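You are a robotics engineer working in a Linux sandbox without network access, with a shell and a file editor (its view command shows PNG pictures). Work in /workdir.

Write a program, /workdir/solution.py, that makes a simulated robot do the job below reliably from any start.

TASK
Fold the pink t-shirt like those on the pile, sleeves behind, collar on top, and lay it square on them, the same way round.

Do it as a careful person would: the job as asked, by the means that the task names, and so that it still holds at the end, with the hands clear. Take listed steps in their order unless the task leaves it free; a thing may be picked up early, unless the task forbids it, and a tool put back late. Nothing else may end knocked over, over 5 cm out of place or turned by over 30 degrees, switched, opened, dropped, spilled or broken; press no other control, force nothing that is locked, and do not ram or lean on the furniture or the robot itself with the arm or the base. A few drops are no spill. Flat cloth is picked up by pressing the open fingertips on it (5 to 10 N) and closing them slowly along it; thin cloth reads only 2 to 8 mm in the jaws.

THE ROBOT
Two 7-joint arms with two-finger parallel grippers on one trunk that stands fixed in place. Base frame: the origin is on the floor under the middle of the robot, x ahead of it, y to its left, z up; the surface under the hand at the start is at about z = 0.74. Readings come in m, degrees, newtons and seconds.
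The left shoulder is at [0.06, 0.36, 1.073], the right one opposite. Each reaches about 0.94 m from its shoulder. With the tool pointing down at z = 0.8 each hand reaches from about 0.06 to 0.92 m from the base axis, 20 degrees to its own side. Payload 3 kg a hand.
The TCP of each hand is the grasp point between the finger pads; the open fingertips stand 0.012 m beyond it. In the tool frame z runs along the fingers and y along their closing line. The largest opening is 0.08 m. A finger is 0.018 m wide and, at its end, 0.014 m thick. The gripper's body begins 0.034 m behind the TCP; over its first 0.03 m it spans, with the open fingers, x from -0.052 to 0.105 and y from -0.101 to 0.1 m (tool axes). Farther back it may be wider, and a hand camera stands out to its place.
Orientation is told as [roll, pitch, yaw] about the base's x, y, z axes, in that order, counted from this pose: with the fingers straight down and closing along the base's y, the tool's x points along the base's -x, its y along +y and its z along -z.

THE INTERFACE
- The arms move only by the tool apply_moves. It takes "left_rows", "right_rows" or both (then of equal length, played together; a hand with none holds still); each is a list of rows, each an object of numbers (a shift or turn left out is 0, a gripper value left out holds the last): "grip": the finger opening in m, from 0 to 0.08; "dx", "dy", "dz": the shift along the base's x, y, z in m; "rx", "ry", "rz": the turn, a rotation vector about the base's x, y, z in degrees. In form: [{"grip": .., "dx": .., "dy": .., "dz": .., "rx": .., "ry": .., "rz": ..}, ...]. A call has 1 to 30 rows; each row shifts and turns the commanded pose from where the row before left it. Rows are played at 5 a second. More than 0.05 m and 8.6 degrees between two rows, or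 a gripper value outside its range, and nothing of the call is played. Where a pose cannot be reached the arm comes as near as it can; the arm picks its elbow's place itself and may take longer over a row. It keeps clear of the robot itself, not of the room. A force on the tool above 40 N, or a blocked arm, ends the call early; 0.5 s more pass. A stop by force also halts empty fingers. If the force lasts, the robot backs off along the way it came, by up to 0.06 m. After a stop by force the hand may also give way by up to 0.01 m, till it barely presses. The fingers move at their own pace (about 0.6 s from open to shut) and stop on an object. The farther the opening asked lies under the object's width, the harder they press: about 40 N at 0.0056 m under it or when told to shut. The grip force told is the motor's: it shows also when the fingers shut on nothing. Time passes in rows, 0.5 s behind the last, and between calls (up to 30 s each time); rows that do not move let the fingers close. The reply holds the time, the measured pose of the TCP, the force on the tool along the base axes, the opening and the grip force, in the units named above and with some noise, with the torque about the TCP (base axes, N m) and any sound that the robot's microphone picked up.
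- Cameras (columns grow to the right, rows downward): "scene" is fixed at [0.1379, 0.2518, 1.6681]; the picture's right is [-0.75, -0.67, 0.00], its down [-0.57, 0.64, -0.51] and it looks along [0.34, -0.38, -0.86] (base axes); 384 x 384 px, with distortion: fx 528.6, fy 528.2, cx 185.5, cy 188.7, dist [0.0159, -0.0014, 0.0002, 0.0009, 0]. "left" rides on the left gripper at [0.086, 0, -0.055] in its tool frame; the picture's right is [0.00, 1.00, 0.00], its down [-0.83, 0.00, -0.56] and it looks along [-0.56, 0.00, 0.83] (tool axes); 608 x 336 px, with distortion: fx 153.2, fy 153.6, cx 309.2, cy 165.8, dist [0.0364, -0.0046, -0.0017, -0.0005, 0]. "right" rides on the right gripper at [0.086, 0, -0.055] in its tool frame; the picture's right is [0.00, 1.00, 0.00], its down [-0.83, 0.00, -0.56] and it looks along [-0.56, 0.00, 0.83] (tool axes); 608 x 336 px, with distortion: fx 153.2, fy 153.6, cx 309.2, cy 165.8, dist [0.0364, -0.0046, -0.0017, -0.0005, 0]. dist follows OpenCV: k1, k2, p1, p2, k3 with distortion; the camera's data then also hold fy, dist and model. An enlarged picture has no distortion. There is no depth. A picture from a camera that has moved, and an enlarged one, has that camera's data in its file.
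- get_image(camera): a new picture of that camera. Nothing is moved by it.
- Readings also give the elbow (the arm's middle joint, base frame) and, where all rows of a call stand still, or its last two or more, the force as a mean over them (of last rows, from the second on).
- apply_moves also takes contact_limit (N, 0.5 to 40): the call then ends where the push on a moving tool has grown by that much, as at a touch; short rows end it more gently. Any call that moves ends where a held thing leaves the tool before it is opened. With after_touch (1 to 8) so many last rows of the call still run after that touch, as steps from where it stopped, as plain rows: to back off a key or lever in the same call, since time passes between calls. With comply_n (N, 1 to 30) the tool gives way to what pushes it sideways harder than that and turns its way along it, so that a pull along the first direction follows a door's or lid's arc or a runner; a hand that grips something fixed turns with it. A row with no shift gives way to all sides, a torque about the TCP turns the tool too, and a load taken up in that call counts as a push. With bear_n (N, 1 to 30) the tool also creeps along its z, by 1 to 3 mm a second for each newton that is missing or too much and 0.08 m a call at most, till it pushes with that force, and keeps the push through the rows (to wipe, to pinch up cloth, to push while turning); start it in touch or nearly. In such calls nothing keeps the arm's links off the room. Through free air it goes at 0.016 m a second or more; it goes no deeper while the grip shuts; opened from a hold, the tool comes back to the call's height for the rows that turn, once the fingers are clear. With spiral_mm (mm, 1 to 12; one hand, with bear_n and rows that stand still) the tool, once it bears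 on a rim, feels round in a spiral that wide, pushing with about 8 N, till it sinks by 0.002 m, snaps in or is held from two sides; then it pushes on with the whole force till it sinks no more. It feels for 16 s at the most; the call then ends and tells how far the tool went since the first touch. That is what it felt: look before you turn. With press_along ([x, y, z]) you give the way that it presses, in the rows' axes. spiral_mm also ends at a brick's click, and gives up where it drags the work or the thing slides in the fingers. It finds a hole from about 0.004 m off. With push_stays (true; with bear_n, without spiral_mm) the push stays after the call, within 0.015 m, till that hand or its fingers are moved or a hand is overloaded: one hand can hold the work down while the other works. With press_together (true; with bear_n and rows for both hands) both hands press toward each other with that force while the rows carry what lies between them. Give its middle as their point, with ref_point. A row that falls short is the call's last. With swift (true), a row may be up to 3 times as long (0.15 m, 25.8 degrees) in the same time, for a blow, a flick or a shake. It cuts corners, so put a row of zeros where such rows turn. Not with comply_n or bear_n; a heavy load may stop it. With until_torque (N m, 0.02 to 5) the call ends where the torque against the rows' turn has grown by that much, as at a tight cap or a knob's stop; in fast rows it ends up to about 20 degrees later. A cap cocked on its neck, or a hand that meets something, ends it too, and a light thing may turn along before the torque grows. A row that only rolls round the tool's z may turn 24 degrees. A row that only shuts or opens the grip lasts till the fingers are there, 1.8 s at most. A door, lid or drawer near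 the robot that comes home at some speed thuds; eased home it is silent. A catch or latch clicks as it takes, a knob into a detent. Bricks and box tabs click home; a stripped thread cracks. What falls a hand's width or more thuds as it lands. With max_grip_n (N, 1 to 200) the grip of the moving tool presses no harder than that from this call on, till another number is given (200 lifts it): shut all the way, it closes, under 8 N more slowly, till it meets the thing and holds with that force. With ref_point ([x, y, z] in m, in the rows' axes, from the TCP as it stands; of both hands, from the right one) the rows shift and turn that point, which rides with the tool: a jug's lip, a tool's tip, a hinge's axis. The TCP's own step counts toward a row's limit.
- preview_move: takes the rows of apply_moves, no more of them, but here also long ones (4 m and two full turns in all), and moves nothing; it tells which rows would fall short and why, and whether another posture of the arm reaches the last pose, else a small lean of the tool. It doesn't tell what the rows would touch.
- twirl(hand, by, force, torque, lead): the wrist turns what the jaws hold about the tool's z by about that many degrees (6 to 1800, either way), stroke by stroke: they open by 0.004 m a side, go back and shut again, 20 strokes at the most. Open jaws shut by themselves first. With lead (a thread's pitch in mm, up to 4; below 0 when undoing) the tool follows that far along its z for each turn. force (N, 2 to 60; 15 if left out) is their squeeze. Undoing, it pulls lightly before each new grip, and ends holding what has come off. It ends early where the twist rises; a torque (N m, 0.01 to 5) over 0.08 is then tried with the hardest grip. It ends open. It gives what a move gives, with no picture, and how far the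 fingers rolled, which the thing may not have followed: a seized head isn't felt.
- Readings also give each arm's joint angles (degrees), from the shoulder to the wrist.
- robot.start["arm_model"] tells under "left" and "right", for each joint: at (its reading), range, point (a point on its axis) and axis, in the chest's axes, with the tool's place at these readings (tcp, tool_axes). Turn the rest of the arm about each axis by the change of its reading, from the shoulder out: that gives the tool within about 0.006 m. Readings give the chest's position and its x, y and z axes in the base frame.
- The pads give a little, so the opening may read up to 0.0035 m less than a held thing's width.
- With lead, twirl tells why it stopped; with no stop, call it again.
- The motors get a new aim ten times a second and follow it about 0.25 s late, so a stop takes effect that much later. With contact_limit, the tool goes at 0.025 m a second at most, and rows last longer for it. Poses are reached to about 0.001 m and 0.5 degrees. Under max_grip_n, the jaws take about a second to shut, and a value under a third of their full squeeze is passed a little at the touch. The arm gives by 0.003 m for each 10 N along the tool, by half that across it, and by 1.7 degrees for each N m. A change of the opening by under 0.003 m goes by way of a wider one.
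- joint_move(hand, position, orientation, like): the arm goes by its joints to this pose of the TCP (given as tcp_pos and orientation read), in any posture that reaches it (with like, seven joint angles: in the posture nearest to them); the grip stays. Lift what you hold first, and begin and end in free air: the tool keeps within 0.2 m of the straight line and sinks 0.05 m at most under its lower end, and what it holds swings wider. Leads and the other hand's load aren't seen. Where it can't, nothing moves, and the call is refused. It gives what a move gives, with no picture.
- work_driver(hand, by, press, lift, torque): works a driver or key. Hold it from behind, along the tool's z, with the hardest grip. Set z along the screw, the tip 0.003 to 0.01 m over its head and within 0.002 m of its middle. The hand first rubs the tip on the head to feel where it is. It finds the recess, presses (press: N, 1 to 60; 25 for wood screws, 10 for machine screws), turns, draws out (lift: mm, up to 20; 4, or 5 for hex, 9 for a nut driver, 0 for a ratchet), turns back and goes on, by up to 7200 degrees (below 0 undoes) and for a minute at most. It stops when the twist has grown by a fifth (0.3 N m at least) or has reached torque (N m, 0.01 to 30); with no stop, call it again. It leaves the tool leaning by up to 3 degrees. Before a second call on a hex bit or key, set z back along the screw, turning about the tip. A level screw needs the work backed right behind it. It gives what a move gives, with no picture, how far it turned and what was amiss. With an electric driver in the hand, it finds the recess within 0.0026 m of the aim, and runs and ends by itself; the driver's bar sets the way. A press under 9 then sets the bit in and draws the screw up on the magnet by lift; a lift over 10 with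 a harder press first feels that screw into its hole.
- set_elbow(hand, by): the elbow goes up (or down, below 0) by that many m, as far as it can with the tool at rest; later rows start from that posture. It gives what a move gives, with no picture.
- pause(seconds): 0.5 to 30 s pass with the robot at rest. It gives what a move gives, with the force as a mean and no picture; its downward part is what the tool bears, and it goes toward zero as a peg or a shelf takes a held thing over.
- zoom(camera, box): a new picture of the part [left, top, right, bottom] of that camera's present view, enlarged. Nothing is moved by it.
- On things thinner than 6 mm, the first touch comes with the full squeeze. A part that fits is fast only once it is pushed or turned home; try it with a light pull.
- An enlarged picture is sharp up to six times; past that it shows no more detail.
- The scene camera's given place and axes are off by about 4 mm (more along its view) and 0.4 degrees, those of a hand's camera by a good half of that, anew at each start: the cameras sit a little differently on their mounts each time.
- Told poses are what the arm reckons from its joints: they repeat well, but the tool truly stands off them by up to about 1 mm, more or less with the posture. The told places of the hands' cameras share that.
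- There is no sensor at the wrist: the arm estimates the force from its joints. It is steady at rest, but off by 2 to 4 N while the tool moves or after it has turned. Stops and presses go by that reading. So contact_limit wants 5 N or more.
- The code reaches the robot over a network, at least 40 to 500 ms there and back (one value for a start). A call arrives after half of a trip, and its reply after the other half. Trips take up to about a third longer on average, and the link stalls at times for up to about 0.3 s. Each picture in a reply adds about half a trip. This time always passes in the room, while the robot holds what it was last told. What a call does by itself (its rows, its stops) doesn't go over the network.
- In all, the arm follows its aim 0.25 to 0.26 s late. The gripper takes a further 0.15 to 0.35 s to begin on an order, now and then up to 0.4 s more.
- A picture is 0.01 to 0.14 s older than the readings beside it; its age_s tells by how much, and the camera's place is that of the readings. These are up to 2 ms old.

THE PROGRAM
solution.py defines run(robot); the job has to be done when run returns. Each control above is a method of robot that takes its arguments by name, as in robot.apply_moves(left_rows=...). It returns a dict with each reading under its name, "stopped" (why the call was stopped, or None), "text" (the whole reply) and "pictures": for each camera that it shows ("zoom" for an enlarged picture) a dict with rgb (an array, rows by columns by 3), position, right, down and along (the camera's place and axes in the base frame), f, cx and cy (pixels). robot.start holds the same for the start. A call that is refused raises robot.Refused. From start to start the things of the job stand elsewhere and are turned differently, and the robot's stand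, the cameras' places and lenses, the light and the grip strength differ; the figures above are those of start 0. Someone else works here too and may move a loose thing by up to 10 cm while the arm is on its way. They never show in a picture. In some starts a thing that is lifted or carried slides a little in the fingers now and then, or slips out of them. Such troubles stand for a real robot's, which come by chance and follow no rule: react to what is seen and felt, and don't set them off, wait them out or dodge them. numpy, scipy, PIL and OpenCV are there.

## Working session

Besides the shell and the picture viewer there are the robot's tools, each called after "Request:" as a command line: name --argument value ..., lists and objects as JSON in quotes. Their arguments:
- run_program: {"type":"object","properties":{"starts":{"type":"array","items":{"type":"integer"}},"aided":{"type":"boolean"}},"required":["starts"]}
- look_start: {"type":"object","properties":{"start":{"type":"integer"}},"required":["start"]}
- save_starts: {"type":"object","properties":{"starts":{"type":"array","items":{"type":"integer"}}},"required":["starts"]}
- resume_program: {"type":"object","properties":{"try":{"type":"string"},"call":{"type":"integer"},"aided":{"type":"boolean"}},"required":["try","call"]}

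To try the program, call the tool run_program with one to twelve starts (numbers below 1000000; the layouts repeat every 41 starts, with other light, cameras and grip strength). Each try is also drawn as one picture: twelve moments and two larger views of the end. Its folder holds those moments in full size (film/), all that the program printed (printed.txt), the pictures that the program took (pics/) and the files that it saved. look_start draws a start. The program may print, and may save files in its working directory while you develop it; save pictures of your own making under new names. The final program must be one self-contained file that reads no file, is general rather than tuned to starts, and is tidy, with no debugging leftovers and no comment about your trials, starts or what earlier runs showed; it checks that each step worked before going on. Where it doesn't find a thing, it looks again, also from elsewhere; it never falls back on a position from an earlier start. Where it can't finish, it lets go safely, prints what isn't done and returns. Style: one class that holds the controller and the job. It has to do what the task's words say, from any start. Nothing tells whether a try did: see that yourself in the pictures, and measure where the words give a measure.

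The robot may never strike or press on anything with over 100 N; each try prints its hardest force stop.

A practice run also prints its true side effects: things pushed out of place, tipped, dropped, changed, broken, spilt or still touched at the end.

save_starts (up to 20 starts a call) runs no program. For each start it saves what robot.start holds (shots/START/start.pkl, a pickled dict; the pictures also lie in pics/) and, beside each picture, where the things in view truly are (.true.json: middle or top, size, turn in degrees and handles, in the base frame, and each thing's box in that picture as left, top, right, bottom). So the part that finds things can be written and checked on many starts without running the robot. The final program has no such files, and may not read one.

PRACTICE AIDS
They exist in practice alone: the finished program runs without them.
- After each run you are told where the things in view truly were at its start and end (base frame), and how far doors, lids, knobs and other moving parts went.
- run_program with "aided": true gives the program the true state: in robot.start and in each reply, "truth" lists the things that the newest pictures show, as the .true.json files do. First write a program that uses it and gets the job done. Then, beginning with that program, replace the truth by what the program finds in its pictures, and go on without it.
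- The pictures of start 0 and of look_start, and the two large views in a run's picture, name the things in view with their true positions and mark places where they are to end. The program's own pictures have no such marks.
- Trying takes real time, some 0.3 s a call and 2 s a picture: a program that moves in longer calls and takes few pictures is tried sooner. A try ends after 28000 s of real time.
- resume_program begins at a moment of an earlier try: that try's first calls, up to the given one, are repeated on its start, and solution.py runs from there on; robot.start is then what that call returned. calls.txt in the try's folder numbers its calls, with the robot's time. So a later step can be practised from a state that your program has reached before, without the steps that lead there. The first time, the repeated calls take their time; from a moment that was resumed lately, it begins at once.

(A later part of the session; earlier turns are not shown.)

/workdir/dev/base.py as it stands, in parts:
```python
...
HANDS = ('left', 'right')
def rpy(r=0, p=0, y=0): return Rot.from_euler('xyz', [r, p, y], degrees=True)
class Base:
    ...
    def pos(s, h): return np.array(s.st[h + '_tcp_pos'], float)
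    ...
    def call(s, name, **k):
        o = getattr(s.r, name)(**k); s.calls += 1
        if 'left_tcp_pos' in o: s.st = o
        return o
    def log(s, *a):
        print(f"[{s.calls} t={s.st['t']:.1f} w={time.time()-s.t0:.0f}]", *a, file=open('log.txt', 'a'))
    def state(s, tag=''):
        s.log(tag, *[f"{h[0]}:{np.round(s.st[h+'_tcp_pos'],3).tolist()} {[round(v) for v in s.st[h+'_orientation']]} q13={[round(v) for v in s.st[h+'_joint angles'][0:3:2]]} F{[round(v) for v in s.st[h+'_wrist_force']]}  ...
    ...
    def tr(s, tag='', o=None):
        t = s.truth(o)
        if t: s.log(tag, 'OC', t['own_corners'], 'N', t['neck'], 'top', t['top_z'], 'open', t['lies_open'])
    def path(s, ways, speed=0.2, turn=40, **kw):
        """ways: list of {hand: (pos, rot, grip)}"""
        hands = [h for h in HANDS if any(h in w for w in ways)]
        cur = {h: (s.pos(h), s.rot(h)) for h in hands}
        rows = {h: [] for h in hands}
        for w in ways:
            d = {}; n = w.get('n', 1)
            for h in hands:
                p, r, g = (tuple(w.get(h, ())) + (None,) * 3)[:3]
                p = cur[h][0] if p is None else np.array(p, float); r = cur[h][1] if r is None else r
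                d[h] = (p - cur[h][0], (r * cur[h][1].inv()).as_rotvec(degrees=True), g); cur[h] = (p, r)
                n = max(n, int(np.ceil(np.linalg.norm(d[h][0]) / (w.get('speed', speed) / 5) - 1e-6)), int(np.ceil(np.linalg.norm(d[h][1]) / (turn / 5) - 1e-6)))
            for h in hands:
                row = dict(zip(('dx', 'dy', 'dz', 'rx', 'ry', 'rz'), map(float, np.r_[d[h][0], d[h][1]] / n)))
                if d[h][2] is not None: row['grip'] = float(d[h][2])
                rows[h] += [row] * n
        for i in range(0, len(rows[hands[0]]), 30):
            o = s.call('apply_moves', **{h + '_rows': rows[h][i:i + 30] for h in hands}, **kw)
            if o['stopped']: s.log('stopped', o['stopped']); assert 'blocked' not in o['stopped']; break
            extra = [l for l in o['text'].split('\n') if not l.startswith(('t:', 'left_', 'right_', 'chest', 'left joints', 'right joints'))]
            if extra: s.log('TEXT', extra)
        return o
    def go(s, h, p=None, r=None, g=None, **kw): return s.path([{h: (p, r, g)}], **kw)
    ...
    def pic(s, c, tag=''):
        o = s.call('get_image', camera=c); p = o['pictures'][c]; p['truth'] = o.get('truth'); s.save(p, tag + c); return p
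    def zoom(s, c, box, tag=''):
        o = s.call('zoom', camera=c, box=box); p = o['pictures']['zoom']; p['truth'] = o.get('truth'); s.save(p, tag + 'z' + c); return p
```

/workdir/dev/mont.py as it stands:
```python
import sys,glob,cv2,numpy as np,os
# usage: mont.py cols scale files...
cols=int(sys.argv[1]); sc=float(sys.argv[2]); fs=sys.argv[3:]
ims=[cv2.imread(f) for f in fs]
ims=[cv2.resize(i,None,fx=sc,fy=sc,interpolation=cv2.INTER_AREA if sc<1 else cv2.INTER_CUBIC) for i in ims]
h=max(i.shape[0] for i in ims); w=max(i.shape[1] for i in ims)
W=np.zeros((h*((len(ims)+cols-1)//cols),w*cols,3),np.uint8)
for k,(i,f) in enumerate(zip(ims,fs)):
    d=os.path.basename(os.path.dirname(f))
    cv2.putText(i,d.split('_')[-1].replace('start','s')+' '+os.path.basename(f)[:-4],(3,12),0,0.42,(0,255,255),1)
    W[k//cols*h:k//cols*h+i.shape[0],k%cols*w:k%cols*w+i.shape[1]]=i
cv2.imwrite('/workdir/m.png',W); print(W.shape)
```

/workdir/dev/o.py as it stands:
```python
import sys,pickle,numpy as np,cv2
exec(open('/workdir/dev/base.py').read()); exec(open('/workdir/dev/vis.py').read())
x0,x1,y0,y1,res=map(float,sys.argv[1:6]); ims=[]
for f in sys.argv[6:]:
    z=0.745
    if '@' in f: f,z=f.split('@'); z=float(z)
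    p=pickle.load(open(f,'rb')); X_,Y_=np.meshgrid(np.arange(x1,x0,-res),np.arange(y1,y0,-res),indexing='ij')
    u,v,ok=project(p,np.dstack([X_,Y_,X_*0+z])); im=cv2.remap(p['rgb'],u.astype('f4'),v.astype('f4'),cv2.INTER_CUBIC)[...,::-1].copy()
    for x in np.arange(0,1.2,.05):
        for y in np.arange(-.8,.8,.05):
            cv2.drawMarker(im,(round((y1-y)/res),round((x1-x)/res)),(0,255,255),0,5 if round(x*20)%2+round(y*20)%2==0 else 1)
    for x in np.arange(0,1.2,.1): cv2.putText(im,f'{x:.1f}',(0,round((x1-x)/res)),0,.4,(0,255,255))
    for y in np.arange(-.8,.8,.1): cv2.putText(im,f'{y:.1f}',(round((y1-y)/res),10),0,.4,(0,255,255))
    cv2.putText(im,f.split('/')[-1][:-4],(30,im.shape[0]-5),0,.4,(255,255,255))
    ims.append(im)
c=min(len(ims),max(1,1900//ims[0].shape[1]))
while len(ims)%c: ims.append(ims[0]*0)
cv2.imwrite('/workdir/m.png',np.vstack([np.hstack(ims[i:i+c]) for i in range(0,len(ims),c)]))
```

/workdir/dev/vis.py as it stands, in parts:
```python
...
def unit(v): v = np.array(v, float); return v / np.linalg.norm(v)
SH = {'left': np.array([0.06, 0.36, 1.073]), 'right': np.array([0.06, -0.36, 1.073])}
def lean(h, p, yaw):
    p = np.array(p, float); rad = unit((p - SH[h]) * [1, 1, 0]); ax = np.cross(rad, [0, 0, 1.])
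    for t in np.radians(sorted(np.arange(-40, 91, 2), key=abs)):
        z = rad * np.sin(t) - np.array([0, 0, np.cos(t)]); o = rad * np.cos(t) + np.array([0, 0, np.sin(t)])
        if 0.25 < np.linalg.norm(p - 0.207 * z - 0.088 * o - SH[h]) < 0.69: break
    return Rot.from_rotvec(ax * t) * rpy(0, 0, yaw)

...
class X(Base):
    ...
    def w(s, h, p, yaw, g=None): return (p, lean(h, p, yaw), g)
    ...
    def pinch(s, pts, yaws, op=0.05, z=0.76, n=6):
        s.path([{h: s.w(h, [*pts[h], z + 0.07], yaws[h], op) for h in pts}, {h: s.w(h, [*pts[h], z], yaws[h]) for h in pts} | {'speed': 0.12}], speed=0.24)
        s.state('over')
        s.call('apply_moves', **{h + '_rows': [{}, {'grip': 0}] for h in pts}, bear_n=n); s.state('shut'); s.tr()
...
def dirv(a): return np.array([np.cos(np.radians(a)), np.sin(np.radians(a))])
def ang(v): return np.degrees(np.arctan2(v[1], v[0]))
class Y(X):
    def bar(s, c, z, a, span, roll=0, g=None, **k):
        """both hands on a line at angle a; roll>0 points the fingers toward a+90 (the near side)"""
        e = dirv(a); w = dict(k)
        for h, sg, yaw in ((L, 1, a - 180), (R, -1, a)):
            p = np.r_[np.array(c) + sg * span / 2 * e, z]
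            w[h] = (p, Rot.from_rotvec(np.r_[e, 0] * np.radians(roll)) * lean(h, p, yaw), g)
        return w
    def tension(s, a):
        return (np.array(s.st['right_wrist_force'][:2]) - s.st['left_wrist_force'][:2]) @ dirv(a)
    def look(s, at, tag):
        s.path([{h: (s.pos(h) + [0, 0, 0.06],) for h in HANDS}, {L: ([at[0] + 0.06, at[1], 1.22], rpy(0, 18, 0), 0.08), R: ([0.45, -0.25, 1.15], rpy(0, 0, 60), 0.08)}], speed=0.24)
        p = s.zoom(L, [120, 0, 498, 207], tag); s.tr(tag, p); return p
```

```bash
cd /workdir; d=$(ls -d runs/* | tail -1); cat $d/log.txt; tail -1 $d/calls.txt; python3 dev/o.py 0.2 0.85 -0.2 0.5 0.001 $d/v*flat*.pkl
```

```text
[2 t=76.9 w=7] [16.2, -5.2, -2.3, 144.7, 0.0, 40.6, -76.2]
[3 t=79.3 w=14] over l:[0.496, 0.066, 0.757] [0, 0, -110] q13=[26, 6] F[-1, -2, -1] o=0.04 g=0.2 r:[0.282, -0.004, 0.756] [0, 0, 90] q13=[40, 12] F[-1, 1, 1] o=0.04 g=0.0 None
[4 t=81.1 w=32] shut l:[0.497, 0.065, 0.755] [0, 0, -110] q13=[26, 7] F[0, -2, 3] o=0.0047 g=4.2 r:[0.282, -0.004, 0.753] [0, 0, 90] q13=[41, 11] F[0, 1, 1] o=0.004 g=26.7 stopped in row 2 (right hand): the force on the tool passed its limit at 40 N (the readings are from after the stop); the commanded pose is now the measured one
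[4 t=81.1 w=32]  OC [[0.282, -0.028, 0.748], [0.462, 0.182, 0.755], [0.295, 0.471, 0.741], [0.495, 0.056, 0.743]] N [0.52, 0.323, 0.743] top 0.777 open 0.56
[5 t=85.3 w=70] TEXT ['stops so far: 1, the hardest at 40 N']
[5 t=85.3 w=70] up l:[0.457, 0.241, 1.279] [0, 0, -105] q13=[4, 9] F[-1, -2, -1] o=0.0043 g=7.2 r:[0.382, -0.04, 1.279] [0, 0, 75] q13=[30, 12] F[-2, 0, 0] o=0.004 g=26.3 None
[5 t=85.3 w=70]  OC [[0.376, -0.062, 1.273], [0.401, 0.112, 1.026], [0.417, 0.181, 0.793], [0.456, 0.233, 1.267]] N [0.494, 0.298, 1.037] top 1.289 open 0.13
[6 t=86.3 w=80] TEXT ['stops so far: 1, the hardest at 40 N']
[6 t=86.3 w=80] 0.305 3.121921346909218
[6 t=86.3 w=80]  OC [[0.375, -0.07, 1.274], [0.391, 0.106, 1.028], [0.421, 0.177, 0.797], [0.458, 0.238, 1.269]] N [0.492, 0.304, 1.038] top 1.29 open 0.12
[7 t=87.5 w=89] TEXT ['stops so far: 1, the hardest at 40 N']
[7 t=87.5 w=89] 0.32 4.539851383558621
[7 t=87.5 w=89]  OC [[0.372, -0.076, 1.274], [0.372, 0.098, 1.029], [0.419, 0.175, 0.799], [0.459, 0.246, 1.268]] N [0.486, 0.311, 1.037] top 1.289 open 0.12
[8 t=88.5 w=97] TEXT ['stops so far: 1, the hardest at 40 N']
[8 t=88.5 w=97] 0.335 3.9413490186870295
[8 t=88.5 w=97]  OC [[0.37, -0.084, 1.273], [0.369, 0.083, 1.032], [0.418, 0.17, 0.803], [0.462, 0.253, 1.269]] N [0.483, 0.313, 1.037] top 1.289 open 0.12
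[9 t=89.5 w=103] TEXT ['stops so far: 1, the hardest at 40 N']
[9 t=89.5 w=103] 0.35000000000000003 7.149709351677259
[9 t=89.5 w=103]  OC [[0.368, -0.091, 1.274], [0.371, 0.064, 1.038], [0.418, 0.159, 0.808], [0.464, 0.26, 1.268]] N [0.473, 0.314, 1.035] top 1.29 open 0.12
[10 t=94.5 w=148] TEXT ['left hand out of reach, approached as far as the arm can: row 19 (row 19: the arm is stretched; short by 0.008 m and 1.0 degrees)', 'stops so far: 1, the hardest at 40 N']
[10 t=94.5 w=148] laid l:[0.76, 0.224, 0.779] [-24, 0, -105] q13=[10, 5] F[-1, -2, 0] o=0.0043 g=7.3 r:[0.679, -0.101, 0.775] [25, 0, 75] q13=[15, 6] F[0, 0, 2] o=0.004 g=26.6 None
[11 t=96.0 w=157] TEXT ['left hand out of reach, approached as far as the arm can: row 1 (row 1: the arm is stretched; short by 0.024 m and 1.0 degrees)', 'stops so far: 1, the hardest at 40 N']
[11 t=96.0 w=157] rel l:[0.759, 0.224, 0.779] [-24, 0, -105] q13=[10, 5] F[-1, -3, 0] o=0.0164 g=0.0 r:[0.697, -0.107, 0.77] [25, 0, 75] q13=[14, 6] F[0, 0, 2] o=0.0158 g=0.1 None
[12 t=100.1 w=168] TEXT ['stops so far: 1, the hardest at 40 N']
[13 t=100.1 w=170] flat OC [[0.707, -0.122, 0.742], [0.47, 0.033, 0.742], [0.302, 0.231, 0.741], [0.787, 0.215, 0.752]] N [0.556, 0.342, 0.743] top 0.771 open 0.77
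46 100.4 s zoom
```

View /workdir/m.png

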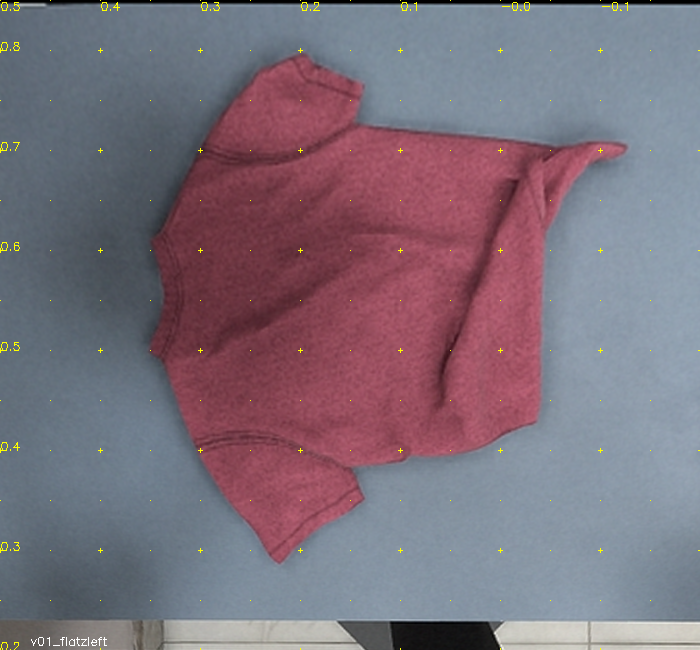

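```bash
cd /workdir; python3 - <<'EOF'
s=open('dev/base.py').read()
s=s.replace("'right joints'))","'right joints', 'stops so'))")
open('dev/base.py','w').write(s)
s=open('dev/vis.py').read()
s=s.replace("w[h] = (p, Rot.from_rotvec(np.r_[e, 0] * np.radians(roll)) * lean(h, p, yaw), g)","w[h] = (p, lean2(h, p, Rot.from_rotvec(np.r_[e, 0] * np.radians(roll)) * rpy(0, 0, yaw)), g)")
s=s.replace("class Y(X):",'''def wrist(h, p, r):
    z = r.apply([0, 0, -1.]); d = np.array(p) - 0.207 * z - SH[h]; a = d @ z
    return np.hypot(a, np.linalg.norm(d - a * z) - 0.088)
def lean2(h, p, r):
    ax = np.cross(unit((p - SH[h]) * [1, 1, 0]), [0, 0, 1.])
    for t in np.radians(sorted(np.arange(-40, 91, 2), key=abs)):
        q = Rot.from_rotvec(ax * t) * r
        if 0.25 < wrist(h, p, q) < 0.695: return q
    raise ValueError(f'reach {h} {p}')
class Y(X):''')
open('dev/vis.py','w').write(s)
EOF
cat > dev/e7.py <<'EOF'
def run(robot):
    s = Y(robot)
    s.path([s.bar([0.55, 0.15], 1.0, 40, 0.35)])
    s.pinch({L: [0.697, 0.278], R: [0.402, 0.287]}, {L: -200, R: 25}, z=0.756, op=0.035)
    a = 60; sp = 0.295
    n = dirv(a - 90); end = np.array([0.74, 0.03])
    s.path([s.bar([0.55, 0.25], 0.9, 5, sp), s.bar([0.5, 0.15], 1.15, a, sp), s.bar(end - 0.36 * n, 1.24, a, sp)]); s.state('up'); s.tr()
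    s.path([s.bar(end - d * n, z, a, sp, r) for d, z, r in [(0.40, 1.2, 0), (0.37, 1.12, 0), (0.1, 0.82, 15), (0.04, 0.775, 25), (0, 0.765, 25)]]); s.state('laid')
    s.path([s.bar(end, 0.765, a, sp, 25, 0.016), s.bar(end + 0.025 * n, 0.77, a, sp, 25, speed=0.08)]); s.state('rel')
    s.look([0.52, 0.15], 'flat')
EOF
cat dev/base.py dev/vis.py dev/e7.py > solution.py
```

```text
(no output)
```

Request:
resume_program --try "011_start3" --call 46 --aided true

```text
start 3: the program ran to its end; ended at 127 s after 8 calls; force stops 1, the hardest at 40 N; side effects: none; picture: runs/012_start3/film.png
truly, at the start (base frame, m): pink t-shirt middle [0.455, 0.027, 0.765], its own corners (two of the hem, then the upper outer ends) [[0.372, 0.051, 0.742], [0.444, -0.004, 0.754], [0.462, 0.129, 0.741], [0.419, -0.039, 0.741]], the middle of its top edge [0.544, 0.092, 0.743], 19% lying open; folded pink t-shirt middle [0.422, -0.373, 0.792], turned -82.0 degrees; folded pink t-shirt middle [0.428, -0.374, 0.771], turned -80.0 degrees; folded pink t-shirt middle [0.433, -0.367, 0.75], turned -83.0 degrees
truly, at the end (base frame, m): pink t-shirt middle [0.621, 0.116, 0.746], its own corners (two of the hem, then the upper outer ends) [[0.549, 0.372, 0.742], [0.338, 0.103, 0.752], [0.57, -0.133, 0.747], [0.808, 0.237, 0.744]], the middle of its top edge [0.757, 0.015, 0.755], 83% lying open; folded pink t-shirt middle [0.422, -0.373, 0.792], turned -82.0 degrees; folded pink t-shirt middle [0.428, -0.374, 0.771], turned -80.0 degrees; folded pink t-shirt middle [0.433, -0.367, 0.75], turned -83.0 degrees
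```

```bash
cd /workdir; d=$(ls -d runs/* | tail -1); cat $d/log.txt; tail -1 $d/calls.txt; python3 dev/o.py 0.2 0.85 -0.2 0.5 0.001 $d/v*flat*.pkl
```

```text
[2 t=108.9 w=10] over l:[0.697, 0.278, 0.756] [0, 0, 160] q13=[2, 6] F[1, -4, 0] o=0.0347 g=0.1 r:[0.402, 0.287, 0.756] [0, 0, 25] q13=[49, 18] F[-3, 1, 3] o=0.0357 g=0.1 None
[3 t=110.7 w=24] shut l:[0.698, 0.277, 0.754] [0, 0, 160] q13=[2, 6] F[0, -4, 7] o=0.0025 g=26.7 r:[0.402, 0.287, 0.755] [0, 0, 25] q13=[49, 18] F[-3, 0, 6] o=0.0031 g=27.2 None
[3 t=110.7 w=24]  OC [[0.739, -0.1, 0.742], [0.473, 0.035, 0.742], [0.299, 0.24, 0.742], [0.8, 0.237, 0.749]] N [0.559, 0.345, 0.744] top 0.769 open 0.76
[4 t=114.9 w=56] up l:[0.501, 0.339, 1.237] [0, 0, -120] q13=[8, -4] F[1, -3, -1] o=0.0022 g=26.9 r:[0.356, 0.081, 1.239] [0, 0, 60] q13=[28, 27] F[0, 0, 0] o=0.0031 g=26.6 None
[4 t=114.9 w=56]  OC [[0.538, 0.338, 0.818], [0.329, 0.101, 0.824], [0.316, 0.013, 1.164], [0.522, 0.398, 1.149]] N [0.393, 0.236, 1.193] top 1.246 open 0.15
[5 t=120.5 w=99] laid l:[0.815, 0.158, 0.765] [0, 6, -118] q13=[17, -1] F[0, -3, -1] o=0.0025 g=27.4 r:[0.666, -0.098, 0.765] [25, 0, 60] q13=[7, 15] F[1, 0, 2] o=0.0031 g=27.7 None
[6 t=121.9 w=111] rel l:[0.835, 0.145, 0.769] [8, 8, -118] q13=[17, -1] F[0, -2, -1] o=0.0164 g=0.0 r:[0.688, -0.11, 0.77] [25, 0, 60] q13=[6, 15] F[1, 2, 2] o=0.0161 g=0.1 None
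[8 t=126.5 w=126] flat OC [[0.549, 0.372, 0.742], [0.338, 0.103, 0.752], [0.57, -0.133, 0.747], [0.808, 0.237, 0.744]] N [0.757, 0.015, 0.755] top 0.783 open 0.83
54 126.8 s zoom
```

View /workdir/m.png

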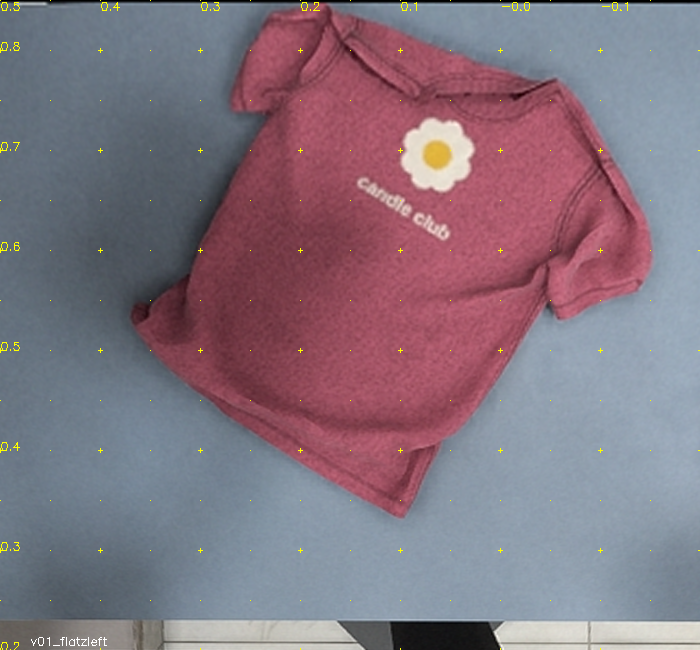

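```bash
cd /workdir; tail -1 runs/008_start3/calls.txt; cat > dev/e8.py <<'EOF'
def run(robot):
    s = Y(robot)
    o = np.array([0.307, 0.150]); u = dirv(3); v = dirv(93)
    P = lambda a, t: o + a * u + t * v
    s.pinch({R: [0.645, -0.012]}, {R: 90}, z=0.756, op=0.04)
    s.path([{R: ([0.64, -0.03, 0.77],)}, {R: ([0.635, -0.075, 0.762],)}], speed=0.1); s.go(R, g=0.02)
    s.look([0.55, 0.15], 'tug')
    for sg in (1, -1):
        s.path([s.bar([0.5, 0.15 + sg * 0.1], 1.0, 30, 0.33)])
        g = {L: (0.335, 0.225), R: (0.045, 0.157)}; yaws = {L: -177, R: 3}
        s.pinch({h: P(g[h][0], sg * g[h][1]) for h in HANDS}, yaws, z=0.757, op=0.035)
        ways = []
        for th in np.radians([30, 60, 90, 120, 150, 180]):
            ways.append({h: s.w(h, [*P(g[h][0], sg * (0.1075 + (g[h][1] - 0.1075) * np.cos(th) + 0.012 * th / np.pi)), 0.755 + 0.012 * th / np.pi + 0.7 * (g[h][1] - 0.1075) * np.sin(th)], yaws[h]) for h in HANDS})
        s.path(ways, speed=0.15); s.state('folded')
        s.path([{h: (None, None, 0.016) for h in HANDS}, {h: (s.pos(h) + [*(-sg * 0.02 * v), 0.012],) for h in HANDS}])
        s.path([{h: (s.pos(h) + [0, 0, 0.06],) for h in HANDS}, s.bar([0.5, 0.15 + sg * 0.1], 1.0, 40, 0.38)])
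        s.look([0.55, 0.15], 'side')
    s.pinch({L: P(0.016, 0.085), R: P(0.016, -0.085)}, {L: -87, R: 93}, z=0.762, op=0.045)
    ways = [s.bar(P(0.24 - 0.222 * np.cos(th) - 0.015 * th / np.pi, 0), 0.757 + 0.018 * th / np.pi + 0.13 * np.sin(th), 93, 0.172) for th in np.radians(np.arange(20, 181, 20))]
    s.path(ways, speed=0.18); s.state('half')
    s.path([{h: (None, None, 0.02) for h in HANDS}, {h: (s.pos(h) + [*(0.025 * u), 0.01],) for h in HANDS}])
    s.look([0.6, 0.15], 'half')
    s.zoom(L, [220, 70, 400, 170], 'close')
EOF
cat dev/base.py dev/vis.py dev/e8.py > solution.py
```

```text
58 128.5 s zoom
```

Request:
resume_program --try "008_start3" --call 58 --aided true

```text
start 3: the program ran to its end; ended at 208 s after 29 calls; force stops 0; side effects: none; picture: runs/013_start3/film.png
truly, at the start (base frame, m): pink t-shirt middle [0.455, 0.027, 0.765], its own corners (two of the hem, then the upper outer ends) [[0.372, 0.051, 0.742], [0.444, -0.004, 0.754], [0.462, 0.129, 0.741], [0.419, -0.039, 0.741]], the middle of its top edge [0.544, 0.092, 0.743], 19% lying open; folded pink t-shirt middle [0.422, -0.373, 0.792], turned -82.0 degrees; folded pink t-shirt middle [0.428, -0.374, 0.771], turned -80.0 degrees; folded pink t-shirt middle [0.433, -0.367, 0.75], turned -83.0 degrees
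truly, at the end (base frame, m): pink t-shirt middle [0.576, 0.155, 0.747], its own corners (two of the hem, then the upper outer ends) [[0.347, 0.047, 0.744], [0.345, 0.27, 0.755], [0.684, 0.363, 0.745], [0.675, 0.167, 0.767]], the middle of its top edge [0.796, 0.108, 0.742], 69% lying open; folded pink t-shirt middle [0.422, -0.373, 0.792], turned -82.0 degrees; folded pink t-shirt middle [0.428, -0.374, 0.771], turned -80.0 degrees; folded pink t-shirt middle [0.433, -0.367, 0.75], turned -83.0 degrees
```

```bash
cd /workdir; d=$(ls -d runs/* | tail -1); grep -v over $d/log.txt; tail -1 $d/calls.txt; python3 dev/o.py 0.27 0.85 -0.1 0.46 0.0012 $d/v0[1-4]*.pkl
```

```text
[2 t=133.3 w=16] shut l:[0.63, 0.15, 1.221] [0, 18, 0] q13=[58, -90] F[2, 2, -1] o=0.08 g=0.1 r:[0.646, -0.011, 0.755] [0, 0, 90] q13=[10, 23] F[0, 1, 5] o=0.0022 g=26.8 None
[2 t=133.3 w=16]  OC [[0.346, -0.016, 0.759], [0.324, 0.301, 0.76], [0.648, 0.421, 0.745], [0.652, 0.009, 0.744]] N [0.782, 0.179, 0.742] top 0.77 open 0.87
[5 t=142.6 w=67] TEXT ['left hand out of reach, approached as far as the arm can: row 2 (row 2: the arm is stretched; short by 0.01 m and 0.0 degrees)']
[6 t=142.6 w=69] tug OC [[0.341, -0.041, 0.759], [0.347, 0.275, 0.76], [0.675, 0.376, 0.745], [0.649, -0.048, 0.744]] N [0.792, 0.122, 0.742] top 0.767 open 0.89
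[9 t=151.8 w=85] shut l:[0.63, 0.393, 0.754] [0, 0, -177] q13=[27, -28] F[0, -3, 1] o=0.0 g=21.0 r:[0.344, 0.31, 0.757] [0, 0, 3] q13=[53, 18] F[-2, 1, 4] o=0.0 g=19.6 None
[9 t=151.8 w=85]  OC [[0.341, -0.041, 0.759], [0.342, 0.275, 0.755], [0.675, 0.376, 0.745], [0.649, -0.048, 0.744]] N [0.792, 0.122, 0.742] top 0.767 open 0.89
[10 t=155.1 w=90] folded l:[0.642, 0.17, 0.767] [0, 0, -177] q13=[40, -21] F[0, -4, 0] o=0.0 g=21.1 r:[0.348, 0.222, 0.767] [0, 0, 3] q13=[46, 18] F[0, 0, 4] o=0.0 g=19.8 None
[14 t=164.6 w=102] side OC [[0.341, -0.041, 0.759], [0.342, 0.275, 0.755], [0.675, 0.376, 0.745], [0.649, -0.048, 0.744]] N [0.792, 0.122, 0.742] top 0.767 open 0.89
[17 t=174.8 w=133] shut l:[0.654, -0.057, 0.76] [0, 0, -177] q13=[48, -17] F[0, -2, 6] o=0.0025 g=26.5 r:[0.359, -0.004, 0.757] [0, 0, 3] q13=[28, 17] F[-2, 1, 5] o=0.0019 g=26.9 None
[17 t=174.8 w=133]  OC [[0.338, -0.022, 0.752], [0.346, 0.268, 0.756], [0.684, 0.363, 0.745], [0.652, -0.064, 0.741]] N [0.795, 0.107, 0.742] top 0.766 open 0.88
[18 t=178.0 w=160] folded l:[0.641, 0.165, 0.765] [0, 0, -177] q13=[37, -18] F[1, -4, 1] o=0.0025 g=27.0 r:[0.356, 0.082, 0.766] [0, 0, 3] q13=[32, 20] F[-1, 0, 5] o=0.0019 g=26.2 None
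[22 t=188.4 w=193] side OC [[0.347, 0.047, 0.744], [0.346, 0.27, 0.755], [0.684, 0.363, 0.745], [0.675, 0.167, 0.767]] N [0.796, 0.108, 0.742] top 0.783 open 0.69
[24 t=195.5 w=218] shut l:[0.318, 0.236, 0.758] [-9, 5, -87] q13=[54, -19] F[1, -2, 0] o=0.0 g=21.2 r:[0.328, 0.066, 0.757] [0, 0, 93] q13=[39, 16] F[-2, 0, 0] o=0.0 g=21.0 None
[24 t=195.5 w=218]  OC [[0.347, 0.047, 0.744], [0.345, 0.27, 0.755], [0.684, 0.363, 0.745], [0.675, 0.167, 0.767]] N [0.796, 0.108, 0.742] top 0.783 open 0.69
[25 t=201.4 w=235] half l:[0.75, 0.259, 0.775] [0, 0, -87] q13=[11, -3] F[0, -1, 0] o=0.0 g=21.1 r:[0.758, 0.086, 0.774] [-15, -9, 94] q13=[24, 14] F[-1, 1, -1] o=0.0 g=20.7 None
[28 t=206.8 w=246] half OC [[0.347, 0.047, 0.744], [0.345, 0.27, 0.755], [0.684, 0.363, 0.745], [0.675, 0.167, 0.767]] N [0.796, 0.108, 0.742] top 0.783 open 0.69
87 207.5 s zoom
```

View /workdir/m.png

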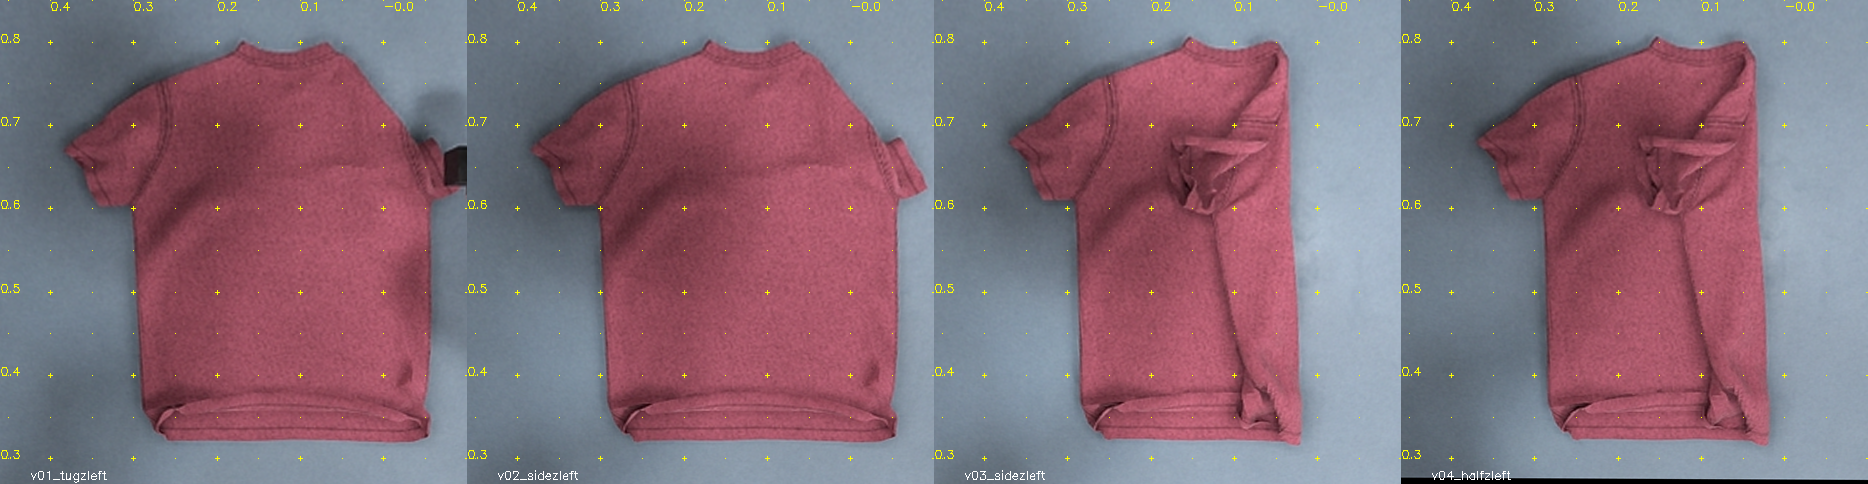

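```bash
cd /workdir; cat > dev/e9.py <<'EOF'
def run(robot):
    s = Y(robot)
    s.path([{L: ([0.6, 0.15, 1.22], rpy(0, 16, 0)), R: ([0.58, -0.3, 1.2], rpy(0, 20, 0))}], speed=0.24); s.state()
    s.pic(L); s.pic(R); s.zoom(L, [120, 0, 498, 207]); s.zoom(R, [120, 0, 498, 207])
    s.path([{L: ([0.55, 0.37, 0.9], rpy(0, 0, 0), 0.03)}, {L: ([0.55, 0.37, 0.765],)}], speed=0.24)
    for k in range(3):
        s.call('apply_moves', left_rows=[{}] * 3, bear_n=4); s.log(s.st['left_tcp_pos'], s.st['left_mean force'], s.st['text'].split('chest axes')[1][50:])
    s.call('apply_moves', left_rows=[{'dz': 0.002}]); s.log(s.st['left_tcp_pos'], s.st['left_wrist_force'])
    s.call('apply_moves', left_rows=[{'dz': 0.02}]); s.log(s.st['left_tcp_pos'], s.st['left_wrist_force'])
EOF
cat dev/base.py dev/vis.py dev/e9.py > solution.py
```

```text
(no output)
```

Request:
run_program --starts '[2,6,7,8,9,10,11,13]' --aided true

```text
start 2: the program ran to its end; ended at 12 s after 11 calls; force stops 0; side effects: none; picture: runs/014_start2/film.png
truly, at the start (base frame, m): pink t-shirt middle [0.449, -0.088, 0.765], its own corners (two of the hem, then the upper outer ends) [[0.365, -0.072, 0.742], [0.441, -0.12, 0.754], [0.446, 0.014, 0.741], [0.42, -0.157, 0.741]], the middle of its top edge [0.531, -0.015, 0.743], 19% lying open; folded pink t-shirt middle [0.475, -0.436, 0.792], turned -83.0 degrees; folded pink t-shirt middle [0.481, -0.436, 0.771], turned -82.0 degrees; folded pink t-shirt middle [0.486, -0.431, 0.75], turned -85.0 degrees
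truly, at the end (base frame, m): pink t-shirt middle [0.449, -0.088, 0.765], its own corners (two of the hem, then the upper outer ends) [[0.365, -0.072, 0.742], [0.441, -0.12, 0.754], [0.446, 0.014, 0.741], [0.42, -0.157, 0.741]], the middle of its top edge [0.531, -0.015, 0.743], 19% lying open; folded pink t-shirt middle [0.475, -0.436, 0.792], turned -83.0 degrees

start 6: the program ran to its end; ended at 12 s after 11 calls; force stops 0; side effects: none; picture: runs/014_start6/film.png
truly, at the start (base frame, m): pink t-shirt middle [0.636, -0.014, 0.765], its own corners (two of the hem, then the upper outer ends) [[0.55, -0.018, 0.742], [0.635, -0.047, 0.754], [0.61, 0.084, 0.741], [0.623, -0.088, 0.741]], the middle of its top edge [0.699, 0.075, 0.743], 19% lying open; folded pink t-shirt middle [0.704, -0.287, 0.792], turned -62.0 degrees; folded pink t-shirt middle [0.709, -0.292, 0.771], turned -61.0 degrees; folded pink t-shirt middle [0.712, -0.284, 0.75], turned -64.0 degrees
truly, at the end (base frame, m): pink t-shirt middle [0.636, -0.014, 0.765], its own corners (two of the hem, then the upper outer ends) [[0.55, -0.018, 0.742], [0.635, -0.047, 0.754], [0.61, 0.084, 0.741], [0.623, -0.088, 0.741]], the middle of its top edge [0.699, 0.075, 0.743], 19% lying open; folded pink t-shirt middle [0.704, -0.287, 0.792], turned -62.0 degrees; folded pink t-shirt middle [0.709, -0.292, 0.771], turned -61.0 degrees

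start 7: the program ran to its end; ended at 14 s after 11 calls; force stops 0; side effects: none; picture: runs/014_start7/film.png
truly, at the start (base frame, m): pink t-shirt middle [0.408, 0.096, 0.765], its own corners (two of the hem, then the upper outer ends) [[0.324, 0.077, 0.742], [0.413, 0.063, 0.754], [0.364, 0.188, 0.741], [0.408, 0.021, 0.741]], the middle of its top edge [0.453, 0.196, 0.743], 19% lying open; folded pink t-shirt middle [0.41, -0.244, 0.792], turned -104.0 degrees; folded pink t-shirt middle [0.41, -0.259, 0.771], turned -103.0 degrees; folded pink t-shirt middle [0.417, -0.252, 0.75], turned -105.0 degrees
truly, at the end (base frame, m): pink t-shirt middle [0.408, 0.096, 0.765], its own corners (two of the hem, then the upper outer ends) [[0.324, 0.077, 0.742], [0.413, 0.063, 0.754], [0.364, 0.188, 0.741], [0.408, 0.021, 0.741]], the middle of its top edge [0.453, 0.196, 0.743], 19% lying open; folded pink t-shirt middle [0.41, -0.244, 0.792], turned -104.0 degrees

start 8: the program ran to its end; ended at 11 s after 11 calls; force stops 0; side effects: none; picture: runs/014_start8/film.png
truly, at the start (base frame, m): pink t-shirt middle [0.621, -0.025, 0.765], its own corners (two of the hem, then the upper outer ends) [[0.535, -0.027, 0.742], [0.619, -0.058, 0.754], [0.597, 0.074, 0.741], [0.606, -0.099, 0.741]], the middle of its top edge [0.686, 0.063, 0.743], 19% lying open; folded pink t-shirt middle [0.72, -0.419, 0.792], turned -66.0 degrees; folded pink t-shirt middle [0.726, -0.424, 0.771], turned -65.0 degrees; folded pink t-shirt middle [0.729, -0.416, 0.75], turned -67.0 degrees
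truly, at the end (base frame, m): pink t-shirt middle [0.621, -0.025, 0.765], its own corners (two of the hem, then the upper outer ends) [[0.535, -0.027, 0.742], [0.619, -0.058, 0.754], [0.597, 0.074, 0.741], [0.606, -0.099, 0.741]], the middle of its top edge [0.686, 0.063, 0.743], 19% lying open; folded pink t-shirt middle [0.72, -0.419, 0.792], turned -66.0 degrees

start 9: the program ran to its end; ended at 11 s after 11 calls; force stops 0; side effects: none; picture: runs/014_start9/film.png
truly, at the start (base frame, m): pink t-shirt middle [0.559, 0.174, 0.765], its own corners (two of the hem, then the upper outer ends) [[0.475, 0.159, 0.742], [0.563, 0.141, 0.754], [0.521, 0.268, 0.741], [0.556, 0.099, 0.741]], the middle of its top edge [0.611, 0.271, 0.743], 19% lying open; folded pink t-shirt middle [0.558, -0.197, 0.792], turned -77.0 degrees; folded pink t-shirt middle [0.564, -0.197, 0.771], turned -76.0 degrees; folded pink t-shirt middle [0.569, -0.19, 0.75], turned -79.0 degrees
truly, at the end (base frame, m): pink t-shirt middle [0.559, 0.174, 0.765], its own corners (two of the hem, then the upper outer ends) [[0.475, 0.159, 0.742], [0.563, 0.141, 0.754], [0.521, 0.268, 0.741], [0.556, 0.099, 0.741]], the middle of its top edge [0.611, 0.271, 0.743], 19% lying open; folded pink t-shirt middle [0.558, -0.197, 0.792], turned -77.0 degrees; folded pink t-shirt middle [0.564, -0.197, 0.771], turned -76.0 degrees

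start 10: the program ran to its end; ended at 11 s after 11 calls; force stops 0; side effects: none; picture: runs/014_start10/film.png
truly, at the start (base frame, m): pink t-shirt middle [0.517, -0.093, 0.765], its own corners (two of the hem, then the upper outer ends) [[0.433, -0.077, 0.742], [0.509, -0.125, 0.754], [0.515, 0.009, 0.741], [0.488, -0.162, 0.741]], the middle of its top edge [0.599, -0.02, 0.743], 19% lying open; folded pink t-shirt middle [0.496, -0.379, 0.792], turned -96.0 degrees; folded pink t-shirt middle [0.497, -0.39, 0.771], turned -95.0 degrees; folded pink t-shirt middle [0.503, -0.387, 0.75], turned -98.0 degrees
truly, at the end (base frame, m): pink t-shirt middle [0.517, -0.093, 0.765], its own corners (two of the hem, then the upper outer ends) [[0.433, -0.077, 0.742], [0.509, -0.125, 0.754], [0.515, 0.009, 0.741], [0.488, -0.162, 0.741]], the middle of its top edge [0.599, -0.02, 0.743], 19% lying open; folded pink t-shirt middle [0.496, -0.379, 0.792], turned -96.0 degrees; folded pink t-shirt middle [0.497, -0.39, 0.771], turned -95.0 degrees

start 11: the program ran to its end; ended at 12 s after 11 calls; force stops 0; side effects: none; picture: runs/014_start11/film.png
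truly, at the start (base frame, m): pink t-shirt middle [0.506, -0.038, 0.765], its own corners (two of the hem, then the upper outer ends) [[0.421, -0.03, 0.742], [0.501, -0.07, 0.754], [0.494, 0.064, 0.741], [0.484, -0.109, 0.741]], the middle of its top edge [0.581, 0.043, 0.743], 19% lying open; folded pink t-shirt middle [0.494, -0.271, 0.792], turned -74.0 degrees; folded pink t-shirt middle [0.5, -0.272, 0.771], turned -73.0 degrees; folded pink t-shirt middle [0.504, -0.264, 0.75], turned -76.0 degrees
truly, at the end (base frame, m): pink t-shirt middle [0.506, -0.038, 0.765], its own corners (two of the hem, then the upper outer ends) [[0.421, -0.03, 0.742], [0.501, -0.07, 0.754], [0.494, 0.064, 0.741], [0.484, -0.109, 0.741]], the middle of its top edge [0.581, 0.043, 0.743], 19% lying open; folded pink t-shirt middle [0.494, -0.271, 0.792], turned -74.0 degrees; folded pink t-shirt middle [0.5, -0.272, 0.771], turned -73.0 degrees

start 13: the program ran to its end; ended at 13 s after 11 calls; force stops 0; side effects: none; picture: runs/014_start13/film.png
truly, at the start (base frame, m): pink t-shirt middle [0.515, 0.047, 0.765], its own corners (two of the hem, then the upper outer ends) [[0.434, 0.019, 0.742], [0.524, 0.016, 0.754], [0.462, 0.135, 0.741], [0.524, -0.027, 0.741]], the middle of its top edge [0.55, 0.151, 0.743], 19% lying open; folded pink t-shirt middle [0.486, -0.29, 0.792], turned -105.0 degrees; folded pink t-shirt middle [0.487, -0.304, 0.771], turned -104.0 degrees; folded pink t-shirt middle [0.494, -0.297, 0.75], turned -107.0 degrees
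truly, at the end (base frame, m): pink t-shirt middle [0.515, 0.047, 0.765], its own corners (two of the hem, then the upper outer ends) [[0.434, 0.019, 0.742], [0.524, 0.016, 0.754], [0.462, 0.135, 0.741], [0.524, -0.027, 0.741]], the middle of its top edge [0.55, 0.151, 0.743], 19% lying open; folded pink t-shirt middle [0.486, -0.29, 0.792], turned -105.0 degrees; folded pink t-shirt middle [0.487, -0.304, 0.771], turned -104.0 degrees
```

```bash
cd /workdir; for s in 2 6 10; do tail -n 5 runs/014_start$s/log.txt; done; python3 dev/mont.py 4 0.7 runs/014_*/v0[12]*.png
```

```text
[7 t=7.6 w=9] [0.5507, 0.3709, 0.7599] [-0.67, 0.47, -0.03] 0]]
[8 t=8.7 w=10] [0.5509, 0.3709, 0.7563] [-0.2, 0.6, 0.38] 0]]
[9 t=9.9 w=11] [0.5507, 0.3708, 0.7539] [-0.14, 1.18, 0.92] 0]]
[10 t=10.6 w=12] [0.5508, 0.3708, 0.7562] [0.4, 0.6, 1.2]
[11 t=11.4 w=13] [0.5508, 0.3711, 0.7757] [-0.5, 0.7, -0.1]
[7 t=7.3 w=9] [0.5499, 0.3712, 0.7599] [-1.2, -0.08, -0.35] 0.0, 1.0]]
[8 t=8.6 w=10] [0.5501, 0.3709, 0.7547] [-1.14, -0.01, -0.9] 0]]
[9 t=9.8 w=11] [0.5498, 0.3712, 0.7524] [-1.69, -0.4, 3.75] 1, -0.0001, 1.0]]
[10 t=10.8 w=11] [0.5498, 0.3713, 0.7524] [-0.6, -0.7, 1.3]
[11 t=11.6 w=12] [0.549, 0.3714, 0.7716] [-1.2, -0.7, -1.0]
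[7 t=6.9 w=10] [0.5496, 0.369, 0.7604] [-0.06, 0.68, -0.25] 0]]
[8 t=8.1 w=11] [0.5492, 0.3688, 0.7551] [0.3, 0.29, -0.18] 0.0, 1.0]]
[9 t=9.4 w=13] [0.5492, 0.3689, 0.7526] [-0.25, 0.9, 1.72] 0.0, 1.0]]
[10 t=10.2 w=13] [0.5492, 0.3689, 0.7527] [0.3, 1.1, 0.9]
[11 t=11.0 w=14] [0.5496, 0.3691, 0.7729] [0.5, 0.3, -0.2]
(940, 1704, 3)
```

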